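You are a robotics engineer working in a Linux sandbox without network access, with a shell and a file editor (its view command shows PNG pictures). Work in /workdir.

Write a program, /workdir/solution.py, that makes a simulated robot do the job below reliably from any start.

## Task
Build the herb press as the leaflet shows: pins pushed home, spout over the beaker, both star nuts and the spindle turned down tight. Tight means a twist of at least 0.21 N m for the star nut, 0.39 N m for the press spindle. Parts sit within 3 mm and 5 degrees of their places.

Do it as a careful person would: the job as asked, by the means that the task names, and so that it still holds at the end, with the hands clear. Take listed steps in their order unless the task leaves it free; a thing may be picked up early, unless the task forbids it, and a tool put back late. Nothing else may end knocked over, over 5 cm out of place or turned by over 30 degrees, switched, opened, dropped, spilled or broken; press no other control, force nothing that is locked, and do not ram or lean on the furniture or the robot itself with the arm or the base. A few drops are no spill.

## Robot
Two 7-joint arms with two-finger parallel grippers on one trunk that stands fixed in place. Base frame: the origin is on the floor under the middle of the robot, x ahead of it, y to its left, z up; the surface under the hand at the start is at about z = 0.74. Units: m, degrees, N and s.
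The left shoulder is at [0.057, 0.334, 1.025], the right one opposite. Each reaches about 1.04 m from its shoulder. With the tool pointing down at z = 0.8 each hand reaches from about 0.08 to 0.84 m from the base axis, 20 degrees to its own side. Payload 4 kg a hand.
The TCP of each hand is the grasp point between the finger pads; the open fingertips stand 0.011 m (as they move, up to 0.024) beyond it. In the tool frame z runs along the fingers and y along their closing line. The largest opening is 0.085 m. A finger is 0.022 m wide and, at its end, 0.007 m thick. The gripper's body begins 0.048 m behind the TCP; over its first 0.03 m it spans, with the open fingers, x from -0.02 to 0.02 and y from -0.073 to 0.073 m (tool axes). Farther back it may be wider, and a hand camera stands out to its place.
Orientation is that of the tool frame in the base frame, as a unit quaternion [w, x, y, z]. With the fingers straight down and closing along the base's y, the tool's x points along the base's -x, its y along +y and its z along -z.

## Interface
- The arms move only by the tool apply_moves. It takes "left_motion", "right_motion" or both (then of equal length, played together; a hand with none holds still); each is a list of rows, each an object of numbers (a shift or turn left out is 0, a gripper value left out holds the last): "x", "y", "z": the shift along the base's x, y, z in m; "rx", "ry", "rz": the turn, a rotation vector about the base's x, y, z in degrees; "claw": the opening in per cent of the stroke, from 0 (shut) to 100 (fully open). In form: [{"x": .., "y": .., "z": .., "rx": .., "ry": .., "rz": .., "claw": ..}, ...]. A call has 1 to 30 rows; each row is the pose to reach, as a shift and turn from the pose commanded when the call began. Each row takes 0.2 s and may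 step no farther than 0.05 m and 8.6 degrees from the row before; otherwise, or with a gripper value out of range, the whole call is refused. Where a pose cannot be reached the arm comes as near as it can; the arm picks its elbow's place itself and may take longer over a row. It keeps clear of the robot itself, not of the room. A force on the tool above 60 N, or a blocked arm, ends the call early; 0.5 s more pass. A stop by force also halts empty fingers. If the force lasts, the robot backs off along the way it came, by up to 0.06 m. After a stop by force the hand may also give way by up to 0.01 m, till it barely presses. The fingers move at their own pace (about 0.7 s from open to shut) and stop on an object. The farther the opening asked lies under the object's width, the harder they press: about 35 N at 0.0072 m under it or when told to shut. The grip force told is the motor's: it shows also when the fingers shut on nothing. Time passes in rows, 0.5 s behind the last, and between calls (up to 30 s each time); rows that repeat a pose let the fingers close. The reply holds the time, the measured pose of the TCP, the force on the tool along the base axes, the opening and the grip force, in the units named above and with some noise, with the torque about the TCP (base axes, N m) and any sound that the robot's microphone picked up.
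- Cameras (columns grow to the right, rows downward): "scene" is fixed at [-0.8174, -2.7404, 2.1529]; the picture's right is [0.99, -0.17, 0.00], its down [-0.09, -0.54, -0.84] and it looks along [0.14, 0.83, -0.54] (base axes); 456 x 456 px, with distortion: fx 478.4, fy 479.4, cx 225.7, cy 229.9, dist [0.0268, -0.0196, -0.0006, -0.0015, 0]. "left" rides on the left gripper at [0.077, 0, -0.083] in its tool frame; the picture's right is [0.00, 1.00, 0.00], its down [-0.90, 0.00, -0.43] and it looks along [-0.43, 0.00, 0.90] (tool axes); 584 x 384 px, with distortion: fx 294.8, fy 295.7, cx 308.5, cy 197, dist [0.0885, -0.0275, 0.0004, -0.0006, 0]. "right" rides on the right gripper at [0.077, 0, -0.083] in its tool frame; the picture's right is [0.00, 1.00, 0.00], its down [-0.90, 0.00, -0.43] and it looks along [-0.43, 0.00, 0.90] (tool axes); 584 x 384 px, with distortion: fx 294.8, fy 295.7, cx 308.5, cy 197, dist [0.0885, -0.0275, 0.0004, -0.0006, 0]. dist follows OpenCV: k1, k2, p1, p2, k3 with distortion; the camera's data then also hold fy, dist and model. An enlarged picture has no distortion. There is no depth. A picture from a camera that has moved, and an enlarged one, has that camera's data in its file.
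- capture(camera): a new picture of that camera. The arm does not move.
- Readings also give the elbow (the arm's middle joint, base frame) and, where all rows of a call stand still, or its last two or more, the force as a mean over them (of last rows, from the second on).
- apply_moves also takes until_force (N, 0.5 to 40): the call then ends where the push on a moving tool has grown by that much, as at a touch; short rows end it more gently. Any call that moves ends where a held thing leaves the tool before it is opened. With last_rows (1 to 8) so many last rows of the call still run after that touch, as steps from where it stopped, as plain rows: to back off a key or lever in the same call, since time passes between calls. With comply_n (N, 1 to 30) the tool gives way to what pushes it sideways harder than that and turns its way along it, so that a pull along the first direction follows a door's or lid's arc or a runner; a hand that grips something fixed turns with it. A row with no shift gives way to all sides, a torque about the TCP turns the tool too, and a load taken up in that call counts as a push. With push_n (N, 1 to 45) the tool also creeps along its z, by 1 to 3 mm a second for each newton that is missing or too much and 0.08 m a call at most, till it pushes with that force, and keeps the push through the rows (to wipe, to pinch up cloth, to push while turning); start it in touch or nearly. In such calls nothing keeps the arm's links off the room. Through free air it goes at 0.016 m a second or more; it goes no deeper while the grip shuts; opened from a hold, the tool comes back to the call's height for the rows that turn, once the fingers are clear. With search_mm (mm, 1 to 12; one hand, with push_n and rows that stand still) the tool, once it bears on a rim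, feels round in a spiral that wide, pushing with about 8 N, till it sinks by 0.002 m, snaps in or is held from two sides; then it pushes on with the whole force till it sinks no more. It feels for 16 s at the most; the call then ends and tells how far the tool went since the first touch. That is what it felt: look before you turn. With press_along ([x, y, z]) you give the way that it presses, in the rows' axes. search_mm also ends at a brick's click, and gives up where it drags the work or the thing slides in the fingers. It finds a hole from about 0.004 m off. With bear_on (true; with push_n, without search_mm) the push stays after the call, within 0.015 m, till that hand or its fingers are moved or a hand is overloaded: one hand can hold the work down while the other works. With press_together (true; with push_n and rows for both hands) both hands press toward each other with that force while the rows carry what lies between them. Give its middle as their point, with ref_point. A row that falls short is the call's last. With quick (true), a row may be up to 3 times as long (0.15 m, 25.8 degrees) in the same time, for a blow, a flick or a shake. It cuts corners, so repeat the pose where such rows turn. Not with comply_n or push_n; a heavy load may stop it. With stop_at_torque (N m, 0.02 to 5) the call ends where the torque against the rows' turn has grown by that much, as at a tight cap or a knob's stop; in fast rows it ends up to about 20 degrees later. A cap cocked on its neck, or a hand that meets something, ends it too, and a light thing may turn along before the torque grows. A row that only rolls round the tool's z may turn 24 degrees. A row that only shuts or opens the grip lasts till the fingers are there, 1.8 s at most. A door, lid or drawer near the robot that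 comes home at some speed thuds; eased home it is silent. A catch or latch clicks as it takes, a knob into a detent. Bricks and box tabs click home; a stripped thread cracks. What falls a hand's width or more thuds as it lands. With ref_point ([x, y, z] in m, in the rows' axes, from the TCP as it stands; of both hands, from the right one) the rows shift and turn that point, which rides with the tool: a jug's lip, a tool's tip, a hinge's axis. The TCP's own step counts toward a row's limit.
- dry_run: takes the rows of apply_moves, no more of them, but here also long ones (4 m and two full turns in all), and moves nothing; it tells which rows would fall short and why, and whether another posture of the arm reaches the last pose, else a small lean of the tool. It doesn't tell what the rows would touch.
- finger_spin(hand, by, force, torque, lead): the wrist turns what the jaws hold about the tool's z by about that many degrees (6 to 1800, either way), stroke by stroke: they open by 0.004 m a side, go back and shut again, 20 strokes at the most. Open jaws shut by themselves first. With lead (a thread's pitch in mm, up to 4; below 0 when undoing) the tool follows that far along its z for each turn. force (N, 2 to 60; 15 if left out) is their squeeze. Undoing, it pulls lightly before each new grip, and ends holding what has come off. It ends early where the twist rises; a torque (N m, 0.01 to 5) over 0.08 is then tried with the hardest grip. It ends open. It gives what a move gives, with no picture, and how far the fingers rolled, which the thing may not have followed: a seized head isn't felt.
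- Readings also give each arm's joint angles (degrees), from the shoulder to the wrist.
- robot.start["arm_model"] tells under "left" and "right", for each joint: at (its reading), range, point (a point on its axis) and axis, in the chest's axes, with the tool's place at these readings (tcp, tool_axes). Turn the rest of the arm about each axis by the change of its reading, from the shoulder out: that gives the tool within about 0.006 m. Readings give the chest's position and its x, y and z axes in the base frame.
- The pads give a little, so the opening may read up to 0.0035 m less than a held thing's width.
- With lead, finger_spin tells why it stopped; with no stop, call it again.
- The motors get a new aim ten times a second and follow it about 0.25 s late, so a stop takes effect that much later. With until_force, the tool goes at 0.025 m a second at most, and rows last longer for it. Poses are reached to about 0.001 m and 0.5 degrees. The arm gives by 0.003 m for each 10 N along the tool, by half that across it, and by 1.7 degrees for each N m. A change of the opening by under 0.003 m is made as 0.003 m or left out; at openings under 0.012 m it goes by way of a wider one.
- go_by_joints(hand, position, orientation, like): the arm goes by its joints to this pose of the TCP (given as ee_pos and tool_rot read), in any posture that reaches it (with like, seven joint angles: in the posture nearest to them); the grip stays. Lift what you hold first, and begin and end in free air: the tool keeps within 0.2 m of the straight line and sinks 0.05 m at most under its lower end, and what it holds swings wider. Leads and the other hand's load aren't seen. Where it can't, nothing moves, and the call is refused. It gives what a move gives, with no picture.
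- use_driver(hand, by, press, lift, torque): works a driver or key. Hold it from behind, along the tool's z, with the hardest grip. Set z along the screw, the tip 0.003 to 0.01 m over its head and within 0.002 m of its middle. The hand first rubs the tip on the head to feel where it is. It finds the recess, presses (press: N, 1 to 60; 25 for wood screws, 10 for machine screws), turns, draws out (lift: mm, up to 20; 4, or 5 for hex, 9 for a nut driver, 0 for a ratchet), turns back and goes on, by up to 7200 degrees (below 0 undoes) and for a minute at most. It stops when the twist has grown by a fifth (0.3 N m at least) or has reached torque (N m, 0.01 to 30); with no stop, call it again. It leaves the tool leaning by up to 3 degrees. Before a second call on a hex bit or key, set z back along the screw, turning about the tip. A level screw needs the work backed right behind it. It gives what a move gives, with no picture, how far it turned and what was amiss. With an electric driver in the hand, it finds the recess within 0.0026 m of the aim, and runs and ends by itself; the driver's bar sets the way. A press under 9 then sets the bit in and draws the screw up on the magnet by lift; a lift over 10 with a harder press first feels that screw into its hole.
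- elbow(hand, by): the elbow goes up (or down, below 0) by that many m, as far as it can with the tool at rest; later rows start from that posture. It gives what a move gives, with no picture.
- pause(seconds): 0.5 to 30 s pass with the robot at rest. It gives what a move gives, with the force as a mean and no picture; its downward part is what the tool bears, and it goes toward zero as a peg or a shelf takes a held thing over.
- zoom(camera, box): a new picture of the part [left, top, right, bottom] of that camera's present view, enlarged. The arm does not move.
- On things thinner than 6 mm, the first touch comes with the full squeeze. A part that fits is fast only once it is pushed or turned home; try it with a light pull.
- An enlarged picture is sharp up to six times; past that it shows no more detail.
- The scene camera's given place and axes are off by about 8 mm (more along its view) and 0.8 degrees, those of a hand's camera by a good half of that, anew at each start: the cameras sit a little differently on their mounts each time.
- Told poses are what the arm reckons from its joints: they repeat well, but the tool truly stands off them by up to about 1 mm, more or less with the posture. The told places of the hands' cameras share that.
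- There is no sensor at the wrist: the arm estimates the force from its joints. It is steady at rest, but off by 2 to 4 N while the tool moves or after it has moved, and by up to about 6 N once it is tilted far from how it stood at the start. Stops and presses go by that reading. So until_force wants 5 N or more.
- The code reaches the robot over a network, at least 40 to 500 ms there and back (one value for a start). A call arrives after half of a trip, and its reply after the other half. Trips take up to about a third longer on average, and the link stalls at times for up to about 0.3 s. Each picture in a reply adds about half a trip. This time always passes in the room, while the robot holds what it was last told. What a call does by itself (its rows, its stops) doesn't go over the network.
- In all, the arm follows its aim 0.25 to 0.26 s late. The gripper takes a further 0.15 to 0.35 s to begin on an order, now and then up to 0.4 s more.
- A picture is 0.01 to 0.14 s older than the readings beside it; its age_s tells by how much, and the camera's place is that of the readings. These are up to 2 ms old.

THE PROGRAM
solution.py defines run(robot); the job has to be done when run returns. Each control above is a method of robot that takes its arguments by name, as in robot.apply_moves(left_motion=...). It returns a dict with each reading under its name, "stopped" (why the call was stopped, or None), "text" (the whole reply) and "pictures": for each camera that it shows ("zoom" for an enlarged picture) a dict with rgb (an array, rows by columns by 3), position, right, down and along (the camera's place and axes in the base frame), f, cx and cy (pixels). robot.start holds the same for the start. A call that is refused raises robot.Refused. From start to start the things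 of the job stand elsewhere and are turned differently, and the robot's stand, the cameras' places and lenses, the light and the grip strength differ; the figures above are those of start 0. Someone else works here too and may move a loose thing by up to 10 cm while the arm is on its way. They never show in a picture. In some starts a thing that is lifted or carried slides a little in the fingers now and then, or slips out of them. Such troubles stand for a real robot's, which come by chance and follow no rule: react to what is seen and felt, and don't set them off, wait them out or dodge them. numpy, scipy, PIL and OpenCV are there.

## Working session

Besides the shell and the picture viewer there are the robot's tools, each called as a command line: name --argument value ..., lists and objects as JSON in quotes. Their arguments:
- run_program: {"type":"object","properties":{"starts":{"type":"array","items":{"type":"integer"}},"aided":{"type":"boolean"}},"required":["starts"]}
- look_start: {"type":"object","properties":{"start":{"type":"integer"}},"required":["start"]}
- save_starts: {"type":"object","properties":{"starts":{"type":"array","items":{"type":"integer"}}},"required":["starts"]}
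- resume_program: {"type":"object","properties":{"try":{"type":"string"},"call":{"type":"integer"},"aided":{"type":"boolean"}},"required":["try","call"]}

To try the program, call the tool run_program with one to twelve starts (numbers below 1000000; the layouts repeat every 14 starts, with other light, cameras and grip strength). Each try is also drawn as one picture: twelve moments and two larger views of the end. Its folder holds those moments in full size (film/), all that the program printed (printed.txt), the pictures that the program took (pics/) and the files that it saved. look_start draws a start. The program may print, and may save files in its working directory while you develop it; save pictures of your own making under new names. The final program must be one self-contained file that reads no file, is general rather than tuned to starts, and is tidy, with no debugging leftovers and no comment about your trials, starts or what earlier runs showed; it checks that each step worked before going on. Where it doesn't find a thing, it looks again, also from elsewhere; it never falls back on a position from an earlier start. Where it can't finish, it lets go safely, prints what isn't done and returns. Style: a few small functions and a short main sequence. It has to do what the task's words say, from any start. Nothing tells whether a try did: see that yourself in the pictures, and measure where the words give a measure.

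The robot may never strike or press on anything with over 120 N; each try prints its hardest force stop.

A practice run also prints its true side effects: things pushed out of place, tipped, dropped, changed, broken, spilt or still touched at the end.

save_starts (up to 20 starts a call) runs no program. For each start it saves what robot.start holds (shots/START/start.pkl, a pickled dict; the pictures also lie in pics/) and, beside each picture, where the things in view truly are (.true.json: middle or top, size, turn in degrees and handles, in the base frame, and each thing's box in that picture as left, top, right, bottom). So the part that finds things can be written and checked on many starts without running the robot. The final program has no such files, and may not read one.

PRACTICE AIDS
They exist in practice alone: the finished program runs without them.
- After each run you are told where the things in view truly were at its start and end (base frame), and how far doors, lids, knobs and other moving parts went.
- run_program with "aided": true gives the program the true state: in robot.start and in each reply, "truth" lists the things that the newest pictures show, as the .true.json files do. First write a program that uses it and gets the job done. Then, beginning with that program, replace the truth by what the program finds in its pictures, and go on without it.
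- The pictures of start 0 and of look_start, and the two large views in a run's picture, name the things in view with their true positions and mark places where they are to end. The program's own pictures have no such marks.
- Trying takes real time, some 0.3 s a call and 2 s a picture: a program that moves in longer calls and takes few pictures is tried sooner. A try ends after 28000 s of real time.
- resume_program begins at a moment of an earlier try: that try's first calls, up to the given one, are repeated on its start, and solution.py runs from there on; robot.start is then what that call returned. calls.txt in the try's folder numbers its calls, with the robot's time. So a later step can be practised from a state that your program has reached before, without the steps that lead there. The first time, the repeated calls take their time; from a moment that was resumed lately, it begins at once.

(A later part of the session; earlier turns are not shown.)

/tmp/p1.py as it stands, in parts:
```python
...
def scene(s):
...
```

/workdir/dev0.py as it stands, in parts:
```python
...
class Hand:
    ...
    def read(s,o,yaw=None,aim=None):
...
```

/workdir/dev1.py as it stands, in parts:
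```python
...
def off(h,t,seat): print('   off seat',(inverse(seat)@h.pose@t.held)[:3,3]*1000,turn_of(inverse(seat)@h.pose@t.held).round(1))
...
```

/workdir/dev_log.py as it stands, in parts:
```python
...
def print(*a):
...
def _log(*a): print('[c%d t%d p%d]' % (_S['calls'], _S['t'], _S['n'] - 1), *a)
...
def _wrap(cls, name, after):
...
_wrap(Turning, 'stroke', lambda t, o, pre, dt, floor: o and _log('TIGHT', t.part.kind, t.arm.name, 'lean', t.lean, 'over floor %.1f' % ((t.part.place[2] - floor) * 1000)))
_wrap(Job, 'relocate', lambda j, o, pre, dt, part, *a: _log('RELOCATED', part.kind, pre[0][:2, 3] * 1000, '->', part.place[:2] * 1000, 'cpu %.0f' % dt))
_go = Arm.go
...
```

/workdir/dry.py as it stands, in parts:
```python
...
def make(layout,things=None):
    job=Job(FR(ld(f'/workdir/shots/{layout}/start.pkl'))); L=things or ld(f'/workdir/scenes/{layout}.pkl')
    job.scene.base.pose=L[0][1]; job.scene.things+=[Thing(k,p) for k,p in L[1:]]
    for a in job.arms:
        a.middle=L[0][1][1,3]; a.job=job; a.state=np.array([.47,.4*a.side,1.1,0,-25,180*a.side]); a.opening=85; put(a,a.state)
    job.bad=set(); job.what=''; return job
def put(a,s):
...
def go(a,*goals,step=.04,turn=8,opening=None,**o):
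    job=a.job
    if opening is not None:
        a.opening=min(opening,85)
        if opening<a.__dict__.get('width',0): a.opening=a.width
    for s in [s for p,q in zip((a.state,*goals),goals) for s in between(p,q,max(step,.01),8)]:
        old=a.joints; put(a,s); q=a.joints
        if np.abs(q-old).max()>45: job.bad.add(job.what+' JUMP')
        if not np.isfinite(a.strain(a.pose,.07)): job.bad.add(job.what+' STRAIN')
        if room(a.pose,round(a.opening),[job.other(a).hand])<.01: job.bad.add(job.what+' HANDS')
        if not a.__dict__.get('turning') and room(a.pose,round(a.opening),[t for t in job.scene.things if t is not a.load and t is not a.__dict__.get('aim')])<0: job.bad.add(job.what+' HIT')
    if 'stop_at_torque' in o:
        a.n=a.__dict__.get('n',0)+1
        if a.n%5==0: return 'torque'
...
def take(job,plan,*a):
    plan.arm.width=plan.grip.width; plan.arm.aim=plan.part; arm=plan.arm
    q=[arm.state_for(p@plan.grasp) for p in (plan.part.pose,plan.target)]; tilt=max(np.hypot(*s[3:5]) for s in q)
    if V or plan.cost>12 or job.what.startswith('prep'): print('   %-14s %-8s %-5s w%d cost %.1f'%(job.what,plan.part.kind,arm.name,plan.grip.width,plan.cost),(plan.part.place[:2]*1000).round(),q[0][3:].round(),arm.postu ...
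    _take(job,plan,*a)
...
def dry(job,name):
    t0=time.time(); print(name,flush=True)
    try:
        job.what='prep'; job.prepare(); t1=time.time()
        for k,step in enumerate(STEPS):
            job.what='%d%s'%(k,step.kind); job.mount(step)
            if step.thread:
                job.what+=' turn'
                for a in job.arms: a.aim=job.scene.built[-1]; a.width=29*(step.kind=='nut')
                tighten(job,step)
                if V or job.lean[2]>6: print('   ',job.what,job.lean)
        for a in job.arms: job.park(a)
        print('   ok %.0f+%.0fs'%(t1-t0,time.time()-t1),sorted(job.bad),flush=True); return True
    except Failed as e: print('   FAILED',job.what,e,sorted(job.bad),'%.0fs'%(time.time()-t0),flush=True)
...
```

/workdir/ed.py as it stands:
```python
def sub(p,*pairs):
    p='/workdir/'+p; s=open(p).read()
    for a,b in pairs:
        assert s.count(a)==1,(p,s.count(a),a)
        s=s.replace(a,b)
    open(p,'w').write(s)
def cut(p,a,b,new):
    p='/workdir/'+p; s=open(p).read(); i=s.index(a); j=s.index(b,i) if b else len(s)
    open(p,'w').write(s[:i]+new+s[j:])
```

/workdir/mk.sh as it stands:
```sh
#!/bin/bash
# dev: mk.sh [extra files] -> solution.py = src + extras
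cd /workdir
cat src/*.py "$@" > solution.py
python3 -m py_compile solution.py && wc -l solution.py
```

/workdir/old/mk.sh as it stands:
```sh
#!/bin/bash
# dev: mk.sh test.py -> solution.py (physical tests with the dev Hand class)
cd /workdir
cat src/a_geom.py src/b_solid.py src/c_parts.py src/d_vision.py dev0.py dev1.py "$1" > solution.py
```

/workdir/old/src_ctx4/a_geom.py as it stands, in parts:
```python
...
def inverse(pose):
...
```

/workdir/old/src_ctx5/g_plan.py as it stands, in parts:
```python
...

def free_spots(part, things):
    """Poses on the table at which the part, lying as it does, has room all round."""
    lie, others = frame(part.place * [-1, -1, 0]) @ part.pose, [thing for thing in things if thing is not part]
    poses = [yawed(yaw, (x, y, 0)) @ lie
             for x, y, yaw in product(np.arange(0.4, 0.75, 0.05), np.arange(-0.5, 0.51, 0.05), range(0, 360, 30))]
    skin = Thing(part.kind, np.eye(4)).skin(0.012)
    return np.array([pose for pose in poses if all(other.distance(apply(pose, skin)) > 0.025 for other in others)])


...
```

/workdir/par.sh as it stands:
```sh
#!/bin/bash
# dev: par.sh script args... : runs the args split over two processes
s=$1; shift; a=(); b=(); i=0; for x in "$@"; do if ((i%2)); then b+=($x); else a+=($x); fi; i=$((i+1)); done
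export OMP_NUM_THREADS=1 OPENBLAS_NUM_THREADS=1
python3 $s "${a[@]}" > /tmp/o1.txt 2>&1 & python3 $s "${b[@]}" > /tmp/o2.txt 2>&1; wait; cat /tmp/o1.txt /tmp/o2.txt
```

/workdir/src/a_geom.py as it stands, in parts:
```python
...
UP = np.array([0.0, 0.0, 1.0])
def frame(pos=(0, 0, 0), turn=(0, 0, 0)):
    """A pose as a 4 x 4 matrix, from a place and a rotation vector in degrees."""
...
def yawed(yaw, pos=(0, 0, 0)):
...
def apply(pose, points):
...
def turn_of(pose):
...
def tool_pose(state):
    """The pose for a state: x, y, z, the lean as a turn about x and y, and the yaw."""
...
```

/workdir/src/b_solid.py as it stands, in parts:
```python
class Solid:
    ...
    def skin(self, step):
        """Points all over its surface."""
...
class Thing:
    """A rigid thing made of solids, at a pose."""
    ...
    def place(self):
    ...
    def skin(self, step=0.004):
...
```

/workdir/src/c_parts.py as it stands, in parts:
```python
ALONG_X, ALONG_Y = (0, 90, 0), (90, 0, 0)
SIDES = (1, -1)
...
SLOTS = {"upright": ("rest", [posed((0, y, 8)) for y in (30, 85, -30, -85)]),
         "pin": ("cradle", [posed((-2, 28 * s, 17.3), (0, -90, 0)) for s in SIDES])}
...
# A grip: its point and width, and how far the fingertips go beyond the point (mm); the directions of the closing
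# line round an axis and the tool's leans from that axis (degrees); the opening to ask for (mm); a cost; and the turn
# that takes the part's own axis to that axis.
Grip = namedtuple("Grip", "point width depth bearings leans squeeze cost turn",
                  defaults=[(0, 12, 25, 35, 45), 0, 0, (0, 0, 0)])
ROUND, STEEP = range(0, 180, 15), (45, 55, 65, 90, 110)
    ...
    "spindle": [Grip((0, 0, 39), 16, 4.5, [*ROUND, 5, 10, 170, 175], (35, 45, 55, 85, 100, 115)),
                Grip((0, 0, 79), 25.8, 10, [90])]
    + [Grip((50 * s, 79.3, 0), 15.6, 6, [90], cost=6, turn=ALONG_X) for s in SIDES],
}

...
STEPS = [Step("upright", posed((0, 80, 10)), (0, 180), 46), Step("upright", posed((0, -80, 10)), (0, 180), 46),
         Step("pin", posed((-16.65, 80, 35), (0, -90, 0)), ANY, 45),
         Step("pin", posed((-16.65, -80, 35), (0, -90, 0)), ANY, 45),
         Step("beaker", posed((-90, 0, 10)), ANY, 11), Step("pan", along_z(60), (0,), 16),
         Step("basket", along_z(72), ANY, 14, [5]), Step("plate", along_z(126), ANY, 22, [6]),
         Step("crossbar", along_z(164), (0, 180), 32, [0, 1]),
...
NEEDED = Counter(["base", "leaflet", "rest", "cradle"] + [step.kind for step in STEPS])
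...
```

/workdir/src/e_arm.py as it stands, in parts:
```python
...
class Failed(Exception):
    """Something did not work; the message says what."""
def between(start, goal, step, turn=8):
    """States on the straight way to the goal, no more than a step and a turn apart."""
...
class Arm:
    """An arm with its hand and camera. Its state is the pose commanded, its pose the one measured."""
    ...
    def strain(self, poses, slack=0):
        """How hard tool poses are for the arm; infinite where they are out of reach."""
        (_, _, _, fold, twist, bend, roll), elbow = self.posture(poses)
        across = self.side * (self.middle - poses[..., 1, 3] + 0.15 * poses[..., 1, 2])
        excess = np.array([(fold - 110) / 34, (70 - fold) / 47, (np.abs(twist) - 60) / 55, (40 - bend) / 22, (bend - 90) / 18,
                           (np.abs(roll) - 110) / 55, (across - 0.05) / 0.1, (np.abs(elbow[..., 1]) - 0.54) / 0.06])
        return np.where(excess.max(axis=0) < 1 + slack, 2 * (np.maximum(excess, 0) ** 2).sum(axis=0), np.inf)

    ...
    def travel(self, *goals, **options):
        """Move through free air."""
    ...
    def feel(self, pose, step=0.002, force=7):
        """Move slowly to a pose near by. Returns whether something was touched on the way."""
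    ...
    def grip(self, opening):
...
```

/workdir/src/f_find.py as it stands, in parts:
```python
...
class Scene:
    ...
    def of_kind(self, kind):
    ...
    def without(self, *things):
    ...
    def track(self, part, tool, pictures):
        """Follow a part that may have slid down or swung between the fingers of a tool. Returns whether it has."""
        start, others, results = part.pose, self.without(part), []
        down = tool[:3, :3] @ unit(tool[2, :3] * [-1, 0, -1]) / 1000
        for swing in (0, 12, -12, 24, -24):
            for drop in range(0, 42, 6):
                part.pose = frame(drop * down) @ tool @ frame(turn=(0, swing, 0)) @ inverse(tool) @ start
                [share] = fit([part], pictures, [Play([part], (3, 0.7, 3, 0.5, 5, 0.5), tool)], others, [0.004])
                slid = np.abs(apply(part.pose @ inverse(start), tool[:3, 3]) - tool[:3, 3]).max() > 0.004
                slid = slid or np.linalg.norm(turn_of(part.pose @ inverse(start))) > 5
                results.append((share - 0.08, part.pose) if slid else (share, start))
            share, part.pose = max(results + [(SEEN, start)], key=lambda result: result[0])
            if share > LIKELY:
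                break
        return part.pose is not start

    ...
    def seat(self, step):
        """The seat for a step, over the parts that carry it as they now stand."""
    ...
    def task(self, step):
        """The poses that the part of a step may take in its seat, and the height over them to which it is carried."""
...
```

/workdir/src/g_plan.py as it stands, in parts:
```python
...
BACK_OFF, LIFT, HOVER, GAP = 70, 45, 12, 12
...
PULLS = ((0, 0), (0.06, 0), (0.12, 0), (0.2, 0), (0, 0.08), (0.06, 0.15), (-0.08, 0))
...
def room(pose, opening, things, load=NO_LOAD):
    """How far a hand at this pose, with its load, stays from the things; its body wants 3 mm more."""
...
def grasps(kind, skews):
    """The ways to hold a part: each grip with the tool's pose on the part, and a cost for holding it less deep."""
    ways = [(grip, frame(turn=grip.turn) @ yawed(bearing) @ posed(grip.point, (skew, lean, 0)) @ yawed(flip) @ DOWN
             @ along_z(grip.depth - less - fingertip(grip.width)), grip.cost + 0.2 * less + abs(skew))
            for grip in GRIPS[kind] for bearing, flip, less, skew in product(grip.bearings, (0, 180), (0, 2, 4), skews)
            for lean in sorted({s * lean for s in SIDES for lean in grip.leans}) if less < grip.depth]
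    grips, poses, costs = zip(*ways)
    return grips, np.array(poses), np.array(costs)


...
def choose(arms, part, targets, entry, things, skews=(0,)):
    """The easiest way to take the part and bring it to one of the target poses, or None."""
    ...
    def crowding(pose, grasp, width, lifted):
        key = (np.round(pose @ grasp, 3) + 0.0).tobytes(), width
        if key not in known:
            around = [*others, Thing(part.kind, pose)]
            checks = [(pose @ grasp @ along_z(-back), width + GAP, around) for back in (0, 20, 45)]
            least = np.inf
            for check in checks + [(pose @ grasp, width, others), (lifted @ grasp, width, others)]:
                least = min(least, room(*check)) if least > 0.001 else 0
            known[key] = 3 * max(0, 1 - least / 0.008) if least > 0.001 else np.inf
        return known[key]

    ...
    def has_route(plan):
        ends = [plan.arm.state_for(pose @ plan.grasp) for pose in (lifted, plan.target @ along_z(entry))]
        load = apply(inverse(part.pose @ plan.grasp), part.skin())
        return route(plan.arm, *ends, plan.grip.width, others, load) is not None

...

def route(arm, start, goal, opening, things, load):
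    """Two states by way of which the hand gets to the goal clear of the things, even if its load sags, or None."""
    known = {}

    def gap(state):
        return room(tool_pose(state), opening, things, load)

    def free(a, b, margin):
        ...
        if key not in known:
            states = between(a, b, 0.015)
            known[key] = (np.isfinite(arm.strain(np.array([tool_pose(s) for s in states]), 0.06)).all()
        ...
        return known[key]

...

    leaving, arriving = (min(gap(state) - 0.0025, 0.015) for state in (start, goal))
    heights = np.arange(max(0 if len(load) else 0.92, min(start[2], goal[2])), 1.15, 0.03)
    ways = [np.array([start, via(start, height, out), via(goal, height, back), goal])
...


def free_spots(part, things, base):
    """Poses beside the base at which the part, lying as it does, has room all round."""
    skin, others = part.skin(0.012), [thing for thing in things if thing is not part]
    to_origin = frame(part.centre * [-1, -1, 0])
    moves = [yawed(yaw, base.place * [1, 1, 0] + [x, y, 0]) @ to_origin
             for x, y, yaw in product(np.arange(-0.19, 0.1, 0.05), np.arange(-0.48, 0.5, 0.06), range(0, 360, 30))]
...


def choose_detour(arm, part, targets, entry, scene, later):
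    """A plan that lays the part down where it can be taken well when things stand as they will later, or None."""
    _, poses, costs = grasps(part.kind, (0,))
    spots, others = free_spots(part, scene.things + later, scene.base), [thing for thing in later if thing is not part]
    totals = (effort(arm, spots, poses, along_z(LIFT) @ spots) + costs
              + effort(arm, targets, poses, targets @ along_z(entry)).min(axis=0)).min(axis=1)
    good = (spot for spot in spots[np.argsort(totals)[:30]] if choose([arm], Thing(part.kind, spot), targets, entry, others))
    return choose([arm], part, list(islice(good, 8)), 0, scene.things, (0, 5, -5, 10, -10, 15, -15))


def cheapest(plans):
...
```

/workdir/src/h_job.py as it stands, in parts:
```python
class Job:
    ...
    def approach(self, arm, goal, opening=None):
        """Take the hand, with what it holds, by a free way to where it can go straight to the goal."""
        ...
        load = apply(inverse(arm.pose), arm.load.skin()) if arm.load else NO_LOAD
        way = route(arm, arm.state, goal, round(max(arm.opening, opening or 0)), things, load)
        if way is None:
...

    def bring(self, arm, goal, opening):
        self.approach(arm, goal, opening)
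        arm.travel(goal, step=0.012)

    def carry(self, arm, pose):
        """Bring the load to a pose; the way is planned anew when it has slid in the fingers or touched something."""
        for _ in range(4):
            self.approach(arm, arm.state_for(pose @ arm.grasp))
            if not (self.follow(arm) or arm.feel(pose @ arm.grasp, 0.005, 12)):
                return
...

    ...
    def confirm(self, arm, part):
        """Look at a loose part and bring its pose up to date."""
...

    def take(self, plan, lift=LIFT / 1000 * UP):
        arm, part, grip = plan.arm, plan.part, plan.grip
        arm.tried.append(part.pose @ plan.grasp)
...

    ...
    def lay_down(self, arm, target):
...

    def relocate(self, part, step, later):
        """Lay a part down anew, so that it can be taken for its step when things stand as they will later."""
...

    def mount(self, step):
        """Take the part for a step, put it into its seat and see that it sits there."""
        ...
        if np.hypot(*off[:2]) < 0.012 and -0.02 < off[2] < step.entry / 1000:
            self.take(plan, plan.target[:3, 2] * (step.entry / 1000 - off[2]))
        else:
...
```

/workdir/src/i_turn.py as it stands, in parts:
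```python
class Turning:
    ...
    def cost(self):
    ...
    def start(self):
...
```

```bash
cd /workdir && cp -r src old/src_ctx8a && python3 - <<'EOF'
from ed import *
sub('src/g_plan.py',
("for back in (0, 20, 45)]","for back in (0, BACK_OFF, 20, 45)]"),
("3 * max(0, 1 - least / 0.008) if least > 0.001","8 * max(0, 1 - least / 0.01) ** 2 if least > 0.001"),
("states = between(a, b, 0.015)","states = between(a, b, np.clip(2 * margin, 0.006, 0.015))"),
("    leaving, arriving = (min(gap(state) - 0.0025, 0.015) for state in (start, goal))\n",
 "    leaving, arriving = (min(g - min(0.3 * abs(g) + 0.0005, 0.0025), 0.015) for g in map(gap, (start, goal)))\n"),
('''def choose_detour(arm, part, targets, entry, scene, later):
    """A plan that lays the part down where it can be taken well when things stand as they will later, or None."""
    _, poses, costs = grasps(part.kind, (0,))
    spots, others = free_spots(part, scene.things + later, scene.base), [thing for thing in later if thing is not part]
''','''def choose_detour(arm, part, targets, entry, now, later):
    """A plan that lays the part down where it can be taken well when things stand as they will later, or None."""
    _, poses, costs = grasps(part.kind, (0,))
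    spots, others = free_spots(part, now + later), [thing for thing in later if thing is not part]
'''),
("0, scene.things, (0, 5,","0, now, (0, 5,"),
("def free_spots(part, things, base):",'def free_spots(part, things):'),
('''    """Poses beside the base at which the part, lying as it does, has room all round."""''',
 '''    """Poses beside the first of the things, the base, at which the part, lying as it does, has room all round."""'''),
("base.place * [1, 1, 0] + [x, y, 0]","things[0].place * [1, 1, 0] + [x, y, 0]"),
)
sub('src/c_parts.py',
('''                Grip((0, 0, 79), 25.8, 10, [90])]
    + [Grip((50 * s, 79.3, 0), 15.6, 6, [90], cost=6, turn=ALONG_X) for s in SIDES],
''','''                Grip((0, 0, 79), 25.8, 10, [90])],
'''),
('''line round an axis and the tool's leans from that axis (degrees); the opening to ask for (mm); a cost; and the turn
# that takes the part's own axis to that axis.
Grip = namedtuple("Grip", "point width depth bearings leans squeeze cost turn",
                  defaults=[(0, 12, 25, 35, 45), 0, 0, (0, 0, 0)])''',
'''line round the part's axis and the tool's leans from that axis (degrees); the opening to ask for (mm); and a cost.
Grip = namedtuple("Grip", "point width depth bearings leans squeeze cost", defaults=[(0, 12, 25, 35, 45), 0, 0])'''))
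sub('src/g_plan.py',("frame(turn=grip.turn) @ yawed(bearing)","yawed(bearing)"))
sub('src/e_arm.py',
('''        return np.where(excess.max(axis=0) < 1 + slack, 2 * (np.maximum(excess, 0) ** 2).sum(axis=0), np.inf)''',
'''        squares = np.maximum(excess, 0) ** 2
        return np.where(excess.max(axis=0) < 1 + slack, (2 * squares + 6 * squares ** 4).sum(axis=0), np.inf)'''))
sub('src/f_find.py',
('''                slid = np.abs(apply(part.pose @ inverse(start), tool[:3, 3]) - tool[:3, 3]).max() > 0.004
                slid = slid or np.linalg.norm(turn_of(part.pose @ inverse(start))) > 5
''','''                slid = np.linalg.norm(part.skin() - skin, axis=1).mean() > 0.004
'''),
("start, others, results = part.pose, self.without(part), []","start, skin, others, results = part.pose, part.skin(), self.without(part), []"))
sub('src/h_job.py',
('''        self.approach(arm, goal, opening)
        arm.travel(goal, step=0.012)
''','''        self.approach(arm, goal, opening)
        if arm.feel(tool_pose(goal), 0.005, 15):
            raise Failed(f"the {arm.name} hand met something on its way")
'''),
("    def take(self, plan, lift=LIFT / 1000 * UP):\n",'    def take(self, plan, way=UP, lift=LIFT / 1000):\n        """Grip the part and draw it out by so much, also if it slides in the fingers."""\n'),
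('''        for _ in range(4):
            stuck = arm.feel(frame(lift) @ arm.origin @ arm.grasp, 0.005, 15)
''','''        level = (part.skin() @ way).min() + lift
        for _ in range(4):
            stuck = arm.feel(frame((level - (part.skin() @ way).min()) * way) @ arm.pose, 0.005, 15)
'''),
("self.take(plan, plan.target[:3, 2] * (step.entry / 1000 - off[2]))","self.take(plan, plan.target[:3, 2], step.entry / 1000 - off[2])"),
)
cut('src/h_job.py',"    def relocate(self","    def mount(self",'''    def detour(self, part, step, now, later):
        return cheapest(choose_detour(arm, part, *self.scene.task(step), now, later) for arm in self.arms)

    def relocate(self, plan):
        self.take(plan)
        self.lay_down(plan.arm, plan.target)
        self.confirm(plan.arm, plan.part)

    def prepare(self):
        """Go through the steps in thought, and move now what would be hard to get at once the press has risen."""
        later = list(self.scene.things)
        if missing := NEEDED - Counter(thing.kind for thing in later):
            raise Failed("not seen: " + ", ".join(missing))
        for step in STEPS:
            parts = [part for part in self.scene.of_kind(step.kind) if part in later]
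            plan = cheapest(choose(self.arms, part, *self.scene.task(step), later) for part in parts)
            if not plan and step.kind not in SLOTS:
                early, late = (self.detour(parts[0], step, now, later) for now in (self.scene.things, later))
                if early and (not late or early.cost < late.cost - 1):
                    self.relocate(early)
            later[later.index(plan.part if plan else parts[0])] = Thing(step.kind, self.scene.seat(step))

    def plan(self, step):
        """The best way to bring a part for this step to its seat; a part that lies badly is laid down anew first."""
        things = self.scene.things
        parts = [part for part in self.scene.of_kind(step.kind) if part not in self.scene.seats]
        if not parts:
            raise Failed(f"no loose {step.kind} is seen")
        for last_try in (False, True):
            if plan := cheapest(choose(self.arms, part, *self.scene.task(step), things) for part in parts):
                return plan
            if not last_try and (plan := self.detour(parts[0], step, things, things)):
                self.relocate(plan)
        raise Failed(f"no hand can take the {step.kind} as it lies")

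''')
sub('dev_log.py',("_wrap(Job, 'relocate', lambda j, o, pre, dt, part, *a: _log('RELOCATED', part.kind, pre[0][:2, 3] * 1000, '->', part.place[:2] * 1000, 'cpu %.0f' % dt))",
"_wrap(Job, 'relocate', lambda j, o, pre, dt, plan: _log('RELOCATED', plan.part.kind, plan.arm.origin[:2, 3] * 1000, '->', plan.part.place[:2] * 1000, 'cost %.1f' % plan.cost))"))
sub('dry.py',("if V or plan.cost>12 or job.what.startswith('prep'):","if V or plan.cost>12 or job.what.startswith('prep') or plan.target[2,3]<.75 and plan.part.kind!='upright':"),
("""        if not a.__dict__.get('turning') and room(a.pose,round(a.opening),[t for t in job.scene.things if t is not a.load and t is not a.__dict__.get('aim')])<0: job.bad.add(job.what+' HIT')""",
"""        r=room(a.pose,round(a.opening),[t for t in job.scene.things if t is not a.load and t is not a.__dict__.get('aim')])
        if r<.003 and 'turn' not in job.what: job.tight[job.what]=min(job.tight.get(job.what,9),round(float(r)*1000,1))
        if r<0: job.bad.add(job.what+' HIT')"""),
("job.bad=set();","job.bad=set(); job.tight={};"),("sorted(job.bad),flush=True); return True","sorted(job.bad),job.tight,flush=True); return True"))
EOF
./mk.sh && time ./par.sh dry.py $(seq 0 13)
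```

```text
1304 solution.py
layout 0
   11spindle      spindle  left  w16 cost 2.8 [545. 409.] [ -3.   1. 162.] [102.  38.  44.  -2.] -> [374. 250.] [ 2.  2. 42.] [123.  61.  47.  69.]
   11spindle      spindle  left  w16 cost 12.7 [374. 250.] [-21.  21. 221.] [103.  10.  54. -47.] -> [597. 100.] [-55.  -0.  90.] [ 84. -37.  58. 110.]
   ok 49+38s [] {}
layout 2
   11spindle      spindle  left  w16 cost 2.7 [734. 337.] [-1. -4. 72.] [60. 28. 59. 91.] -> [499. 324.] [  1.  -5. 102.] [111.  57.  42.  21.]
   11spindle      spindle  left  w16 cost 12.2 [499. 324.] [ 29.   6. 101.] [91. 51. 72. 19.] -> [647. 100.] [-55.  -5.  95.] [ 78. -37.  57. 106.]
   ok 41+39s [] {}
layout 4
   11spindle      spindle  right w16 cost 12.3 [302.   2.] [ 11.  28. -22.] [ 95.   0.  53. 123.] -> [547.  50.] [  53.   14. -255.] [ 77. -36.  61. -73.]
   ok 21+28s [] {}
layout 6
   11spindle      spindle  left  w16 cost 12.7 [423. 320.] [ 22.  20. 137.] [89. 37. 75. -3.] -> [647. -50.] [-54. -10. 100.] [ 81. -43.  39.  98.]
   ok 17+24s [] {}
layout 8
   11spindle      spindle  left  w16 cost 3.8 [678. 116.] [ -9.   1. 174.] [ 43.  17.  69. -16.] -> [412. 174.] [ 1.  9. 84.] [106.  36.  48.  36.]
   11spindle      spindle  left  w16 cost 12.6 [412. 174.] [30. -4. 85.] [99. 50. 70.  8.] -> [597. -50.] [-55.  -0.  90.] [ 82. -41.  47. 103.]
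   ok 53+44s [] {}
layout 10
   5pan           pan      right w4 cost 4.3 [ 787. -192.] [   0.    0. -267.] [  43.   26.   73. -109.] -> [ 516. -193.] [  -0.    0. -147.] [96. 35. 47. -6.]
   11spindle      spindle  left  w16 cost 10.3 [839. 349.] [ -2. -15. 262.] [ 34.  25.  61. -85.] -> [512. 284.] [ 2. 15. 82.] [86. 25. 63. 67.]
   11spindle      spindle  left  w16 cost 12.3 [512. 284.] [30. -3. 84.] [96. 57. 68. 23.] -> [698.  -0.] [-55.  -5.  95.] [ 64. -35.  56.  96.]
   ok 97+61s [] {'11spindle': 2.3}
layout 12
   11spindle      spindle  left  w16 cost 13.3 [782. 273.] [  5. -30.   1.] [ 90.  83.  32. 104.] -> [597.  49.] [-55.  -5.  95.] [ 90. -42.  48. 108.]
   ok 17+22s [] {'7plate': 0.7}
layout 1
   11spindle      spindle  left  w16 cost 12.4 [495. 516.] [ 17.  25. 146.] [69. 42. 83. 17.] -> [598. 100.] [-55.  -0.  90.] [ 84. -37.  58. 110.]
   ok 18+24s [] {}
layout 3
   prep           spindle  right w16 cost 7.1 [759.  11.] [  13.  -16. -186.] [ 37.  23.  53. -36.] -> [ 504. -395.] [ 16.  13. -96.] [88. 12. 59. 84.]
   5pan           pan      right w4 cost 3.4 [ 752. -261.] [   0.    0. -260.] [  59.   28.   65. -101.] -> [ 703. -305.] [   0.    0. -200.] [ 64.  28.  63. -34.]
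   8crossbar      crossbar right w34 cost 12.2 [495. 121.] [  11.   -5. -116.] [88. 35. 37. -6.] -> [698. -51.] [ 12.  -0. -90.] [39. 13. 82. 66.]
   11spindle      spindle  right w16 cost 12.3 [ 504. -395.] [-30.   2. -96.] [100.  61.  68.  20.] -> [698. -51.] [  52.  -19. -110.] [ 82. -43.  38.  99.]
   ok 108+57s [] {}
layout 5
   ok 18+24s [] {}
layout 7
   11spindle      spindle  left  w16 cost 14.1 [759. 462.] [-27. -14. 113.] [44. -6. 65. 97.] -> [647.  50.] [-55.  -5. 275.] [ 78. -38.  53. -76.]
   ok 17+23s [] {}
layout 9
   11spindle      spindle  left  w16 cost 12.8 [449. 348.] [ -3.  30. 181.] [ 73.  20.  81. -14.] -> [548.  -0.] [-54.   9.  80.] [ 84. -37.  57. 110.]
   ok 22+29s [] {}
layout 11
   2pin           pin      right w18 cost 14.6 [ 421. -394.] [  -0.  -10. -182.] [135.  85.  43. -74.] -> [581.  29.] [  15.  -10. -181.] [ 90.  35.  32. -60.]
   11spindle      spindle  left  w16 cost 13.3 [833. 271.] [  1. -30. 175.] [ 79.  68.  28. -53.] -> [598. -51.] [-55.  -5. 275.] [ 87. -44.  40. -77.]
   ok 18+24s [] {'7plate': 1.0}
layout 13
   8crossbar      crossbar left  w34 cost 24.5 [830. 308.] [ -0. -10. 268.] [ 28.  27.  70. -96.] -> [507. 110.] [ 0. 10. 88.] [83. 24. 59. 49.]
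   11spindle      spindle  left  w16 cost 16.2 [501. 471.] [  6.  30. 179.] [55. 31. 93. -5.] -> [697.  50.] [-54. -10. 100.] [ 71. -37.  52.  98.]
   ok 22+23s [] {'8crossbar': 2.2}
real	9m11.379s
user	16m1.691s
sys	0m6.743s
```

```bash
cd /workdir && cat > /tmp/tight.py <<'EOF'
exec(open('/workdir/dry.py').read().split("if __name__")[0])
V=1
_go2=Arm.go
def go2(a,*goals,step=.04,**o):
    job=a.job; s0=a.state
    out=_go2(a,*goals,step=step,**o)
    if job.what in('7plate','8crossbar'):
        for s in between(s0,a.state,.005):
            for t in job.scene.things:
                if t is not a.load and t is not a.__dict__.get('aim'):
                    r=room(tool_pose(s),round(a.opening),[t])
                    if r<.003: print('     ',job.what,a.name,t.kind,(s*[1000,1000,1000,1,1,1]).round(),a.opening,'%.1f'%(r*1000),a.load is not None)
    return out
Arm.go=go2
STEPS_=STEPS[:9]
job=make(int(sys.argv[1]))
for k,step in enumerate(STEPS_):
    job.what='%d%s'%(k,step.kind); job.mount(step)
EOF
./par.sh /tmp/tight.py 12 11 | cut -c1-190 | tail -50
```

```text
   0upright       upright  left  w8 cost 5.4 [621. 408.] [ 0. -0. 88.] [70. 24. 74. 83.] -> [597. 129.] [ 0.  0. 90.] [68. 24. 75. 53.]
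   1upright       upright  left  w20 cost 6.2 [627. 463.] [  0.   0. 173.] [69. 26. 70.  3.] -> [597. -31.] [ -0.   0. 180.] [ 49.  25.  79. -46.]
   2pin           pin      right w18 cost 7.3 [ 469. -202.] [  -3.   -9. -200.] [ 121.   73.   47. -110.] -> [580. 129.] [  15.  -10. -181.] [ 76.  33.  39. -64.]
   3pin           pin      right w18 cost 6.7 [ 450. -255.] [   0.    0. -200.] [119.  56.  45. -86.] -> [581. -31.] [  30.    0. -180.] [91. -7. 33. -9.]
   4beaker        beaker   right w42 cost 5.3 [ 423. -397.] [ -0.   0. -98.] [121.  58.  45.  36.] -> [507.  49.] [  -0.    0. -165.] [ 74.  29.  59. -45.]
   5pan           pan      right w4 cost 5.0 [ 711. -211.] [  -0.    0. -140.] [60. 28. 65. 10.] -> [597.  49.] [ -0.  -0. -60.] [68. 27. 67. 67.]
   6basket        basket   right w75 cost 5.2 [ 515. -474.] [ -11.   -3. -253.] [ 106.   58.   50. -111.] -> [597.  49.] [   9.   -8. -135.] [68. 28. 56. -7.]
   7plate         plate    right w24 cost 5.7 [ 573. -281.] [ 12.   1. -84.] [91. 18. 45. 82.] -> [597.  49.] [   6.  -10. -150.] [ 67.  30.  61. -24.]
      7plate right upright [ 603.  -43.  935.    9.   -6. -123.] 36 2.4 False
      7plate right upright [ 604.  -48.  935.    9.   -6. -122.] 36 -0.9 False
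      7plate right upright [ 605.  -53.  934.    9.   -6. -121.] 36 -3.8 False
      7plate right upright [ 606.  -58.  934.    9.   -6. -120.] 36 0.1 False
   8crossbar      crossbar left  w34 cost 3.0 [474. 308.] [ 0. -0. 87.] [113.  53.  43.  42.] -> [597.  49.] [ 0.  0. 90.] [59. 24. 78. 48.]
   0upright       upright  left  w8 cost 5.9 [617. 291.] [ 0.  0. 90.] [72. 24. 73. 69.] -> [598.  29.] [ 0. -0. 90.] [55. 24. 80. 48.]
   1upright       upright  left  w20 cost 7.7 [617. 236.] [  0. -12. 181.] [ 90.  36.  51. -40.] -> [ 598. -131.] [ -0. -12. 180.] [ 45.  35.  74. -57.]
   2pin           pin      right w18 cost 14.6 [ 421. -394.] [  -0.  -10. -182.] [135.  85.  43. -74.] -> [581.  29.] [  15.  -10. -181.] [ 90.  35.  32. -60.]
   3pin           pin      right w18 cost 8.8 [ 419. -450.] [   0.    0. -182.] [123.  60.  45. -41.] -> [ 581. -131.] [  30.   -0. -180.] [95. -8. 36.  2.]
   4beaker        beaker   right w42 cost 5.1 [ 432. -279.] [   0.    0. -188.] [120.  57.  45. -71.] -> [508. -51.] [ -0.  -0. -75.] [88. 32. 52. 48.]
   5pan           pan      right w4 cost 3.9 [ 613. -254.] [ -0.  -0. -81.] [66. 29. 62. 74.] -> [598. -51.] [ -0.   0. -90.] [49. 25. 75. 53.]
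   6basket        basket   right w75 cost 4.5 [ 593. -512.] [   0.   -0. -279.] [  80.   30.   57. -102.] -> [598. -51.] [  -0.    0. -105.] [64. 26. 70. 32.]
   7plate         plate    right w24 cost 5.8 [ 767. -347.] [   1.  -12. -175.] [59. 30. 52. -9.] -> [598. -51.] [  -0.  -12. -180.] [ 78.  37.  59. -55.]
      7plate right upright [ 605. -149.  950.    0.   -1. -111.] 36 1.0 False
      7plate right upright [ 607. -154.  950.    0.   -1. -112.] 36 2.1 False
   8crossbar      crossbar left  w34 cost 4.2 [477. 291.] [-11.   6.  61.] [106.  29.  43.  94.] -> [598. -51.] [-12.   0.  90.] [54. 15. 72. 49.]
```

```bash
cd /workdir && python3 - <<'EOF'
from ed import *
cut('src/g_plan.py',"def route(","def free_spots",'''def route(arm, start, goal, openings, things, load):
    """Two states by way of which the hand gets to the goal clear of the things, even if its load sags, or None.
    Between these two the fingers go from the first opening to the last."""
    known = {}

    def free(a, b, margin, widths):
        key = a.tobytes(), b.tobytes()
        if key not in known:
            poses = [tool_pose(state) for state in between(a, b, np.clip(2 * margin, 0.006, 0.015))]
            known[key] = (np.isfinite(arm.strain(np.array(poses), 0.06)).all()
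                          and all(room(p, w, things, load) > margin for p in poses[::4] + poses for w in set(widths)))
        return known[key]

    def margin_at(state, width):
        gap = room(tool_pose(state), width, things, load)
        return min(gap - min(0.3 * abs(gap) + 0.0005, 0.0025), 0.015), [width]

    def via(state, height, pull):
        return np.r_[state[0] - pull[0], state[1] + arm.side * pull[1], max(state[2], height), state[3:]]

    leaving, arriving = margin_at(start, openings[0]), margin_at(goal, openings[-1])
    heights = np.arange(max(0 if len(load) else 0.92, min(start[2], goal[2])), 1.15, 0.03)
    ways = [np.array([start, via(start, height, out), via(goal, height, back), goal])
            for height, out, back in product(heights, PULLS, PULLS)]
    ways.sort(key=lambda way: np.linalg.norm(np.diff(way[:, :3], axis=0), axis=1).sum())
    sag = np.r_[0.02 * UP, 0, 0, 0] * bool(len(load))
    return next((way[1:3] for way in ways if free(*way[2:], *arriving) and free(*way[:2], *leaving)
                 and free(*way[1:3], 0.015, openings) and free(*way[1:3] - sag, 0.004, openings)), None)


''')
sub('src/g_plan.py',("*ends, plan.grip.width, others","*ends, [plan.grip.width], others"))
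sub('src/h_job.py',("round(max(arm.opening, opening or 0)), things","[round(arm.opening), opening or round(arm.opening)], things"))
EOF
./mk.sh && ./par.sh /tmp/tight.py 12 11 | cut -c1-190 | grep -v cost
```

```text
1306 solution.py
```

```bash
cd /workdir && grep -hE "SLIP|SLID|Trouble" runs/032*/log.txt runs/034*/log.txt 2>/dev/null | grep -v "start66" | cut -c1-170 | awk '{k=$0; if (seen[k]++<1) print}' | head -60; ./mk.sh dev_log.py
```

```text
[c404 t619 p92] SLID basket [-1.6 -0.1  7.1 -0.2  0.6 -0. ] t since lift 17
[c490 t748 p112] SLIP crossbar at [405. 364. 773.] from [404. 364. 740.] w 0.0 t since lift 2
Trouble: the crossbar has slipped out of the fingers.
[c788 t1364 p148] SLID nut [-2.  -0.1  0.7 -0.1  5.1 -0.1] t since lift 18
Trouble: the pan is not where it was.
[c172 t282 p31] SLID upright [-3.6 -0.3  4.   0.1  0.7  0. ] t since lift 6
[c184 t296 p35] SLID upright [ 3.6  0.2 -3.8  0.2 -0.5  0.2] t since lift 19
[c548 t838 p129] SLID nut [-2.   0.   0.5 -0.1  5.7  0.1] t since lift 12
[c348 t572 p77] SLIP pan at [ 667. -300.  834.] from [ 667. -301.  740.] w 0.0 t since lift 9
Trouble: the pan has slipped out of the fingers.
[c502 t853 p110] SLIP plate at [ 440. -112.  786.] from [ 441. -111.  740.] w 0.0 t since lift 3
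Trouble: the plate has slipped out of the fingers.
[c573 t895 p133] SLID nut [-1.6 -0.2  0.2 -0.2  5.1 -0. ] t since lift 16
[c793 t1311 p154] SLID nut [-2.  -0.2  0.4 -0.1  6.4 -0. ] t since lift 18
Trouble: there is no free way for the left hand.
Trouble: the left arm was stopped: stopped in row 8 (left hand): the force on the tool passed its limit at 75 N (the readings are from after the stop); the commanded pose
[c234 t502 p36] SLID spindle [-7.3  0.1  1.8  0.5 28.8 -0.6] t since lift 7
Trouble: the left arm does not reach.
[c307 t658 p49] SLID spindle [-8.2  0.1  1.8  0.2 28.2 -0.4] t since lift 8
[c376 t814 p62] SLID spindle [-8.3 -0.2 -1.5 -0.2 30.4  0.6] t since lift 8
Trouble: the spindle is not where it was.
Trouble: not seen: rest.
Trouble: the upright is not where it was.
Trouble: no hand can take the upright as it lies.
1399 solution.py
```

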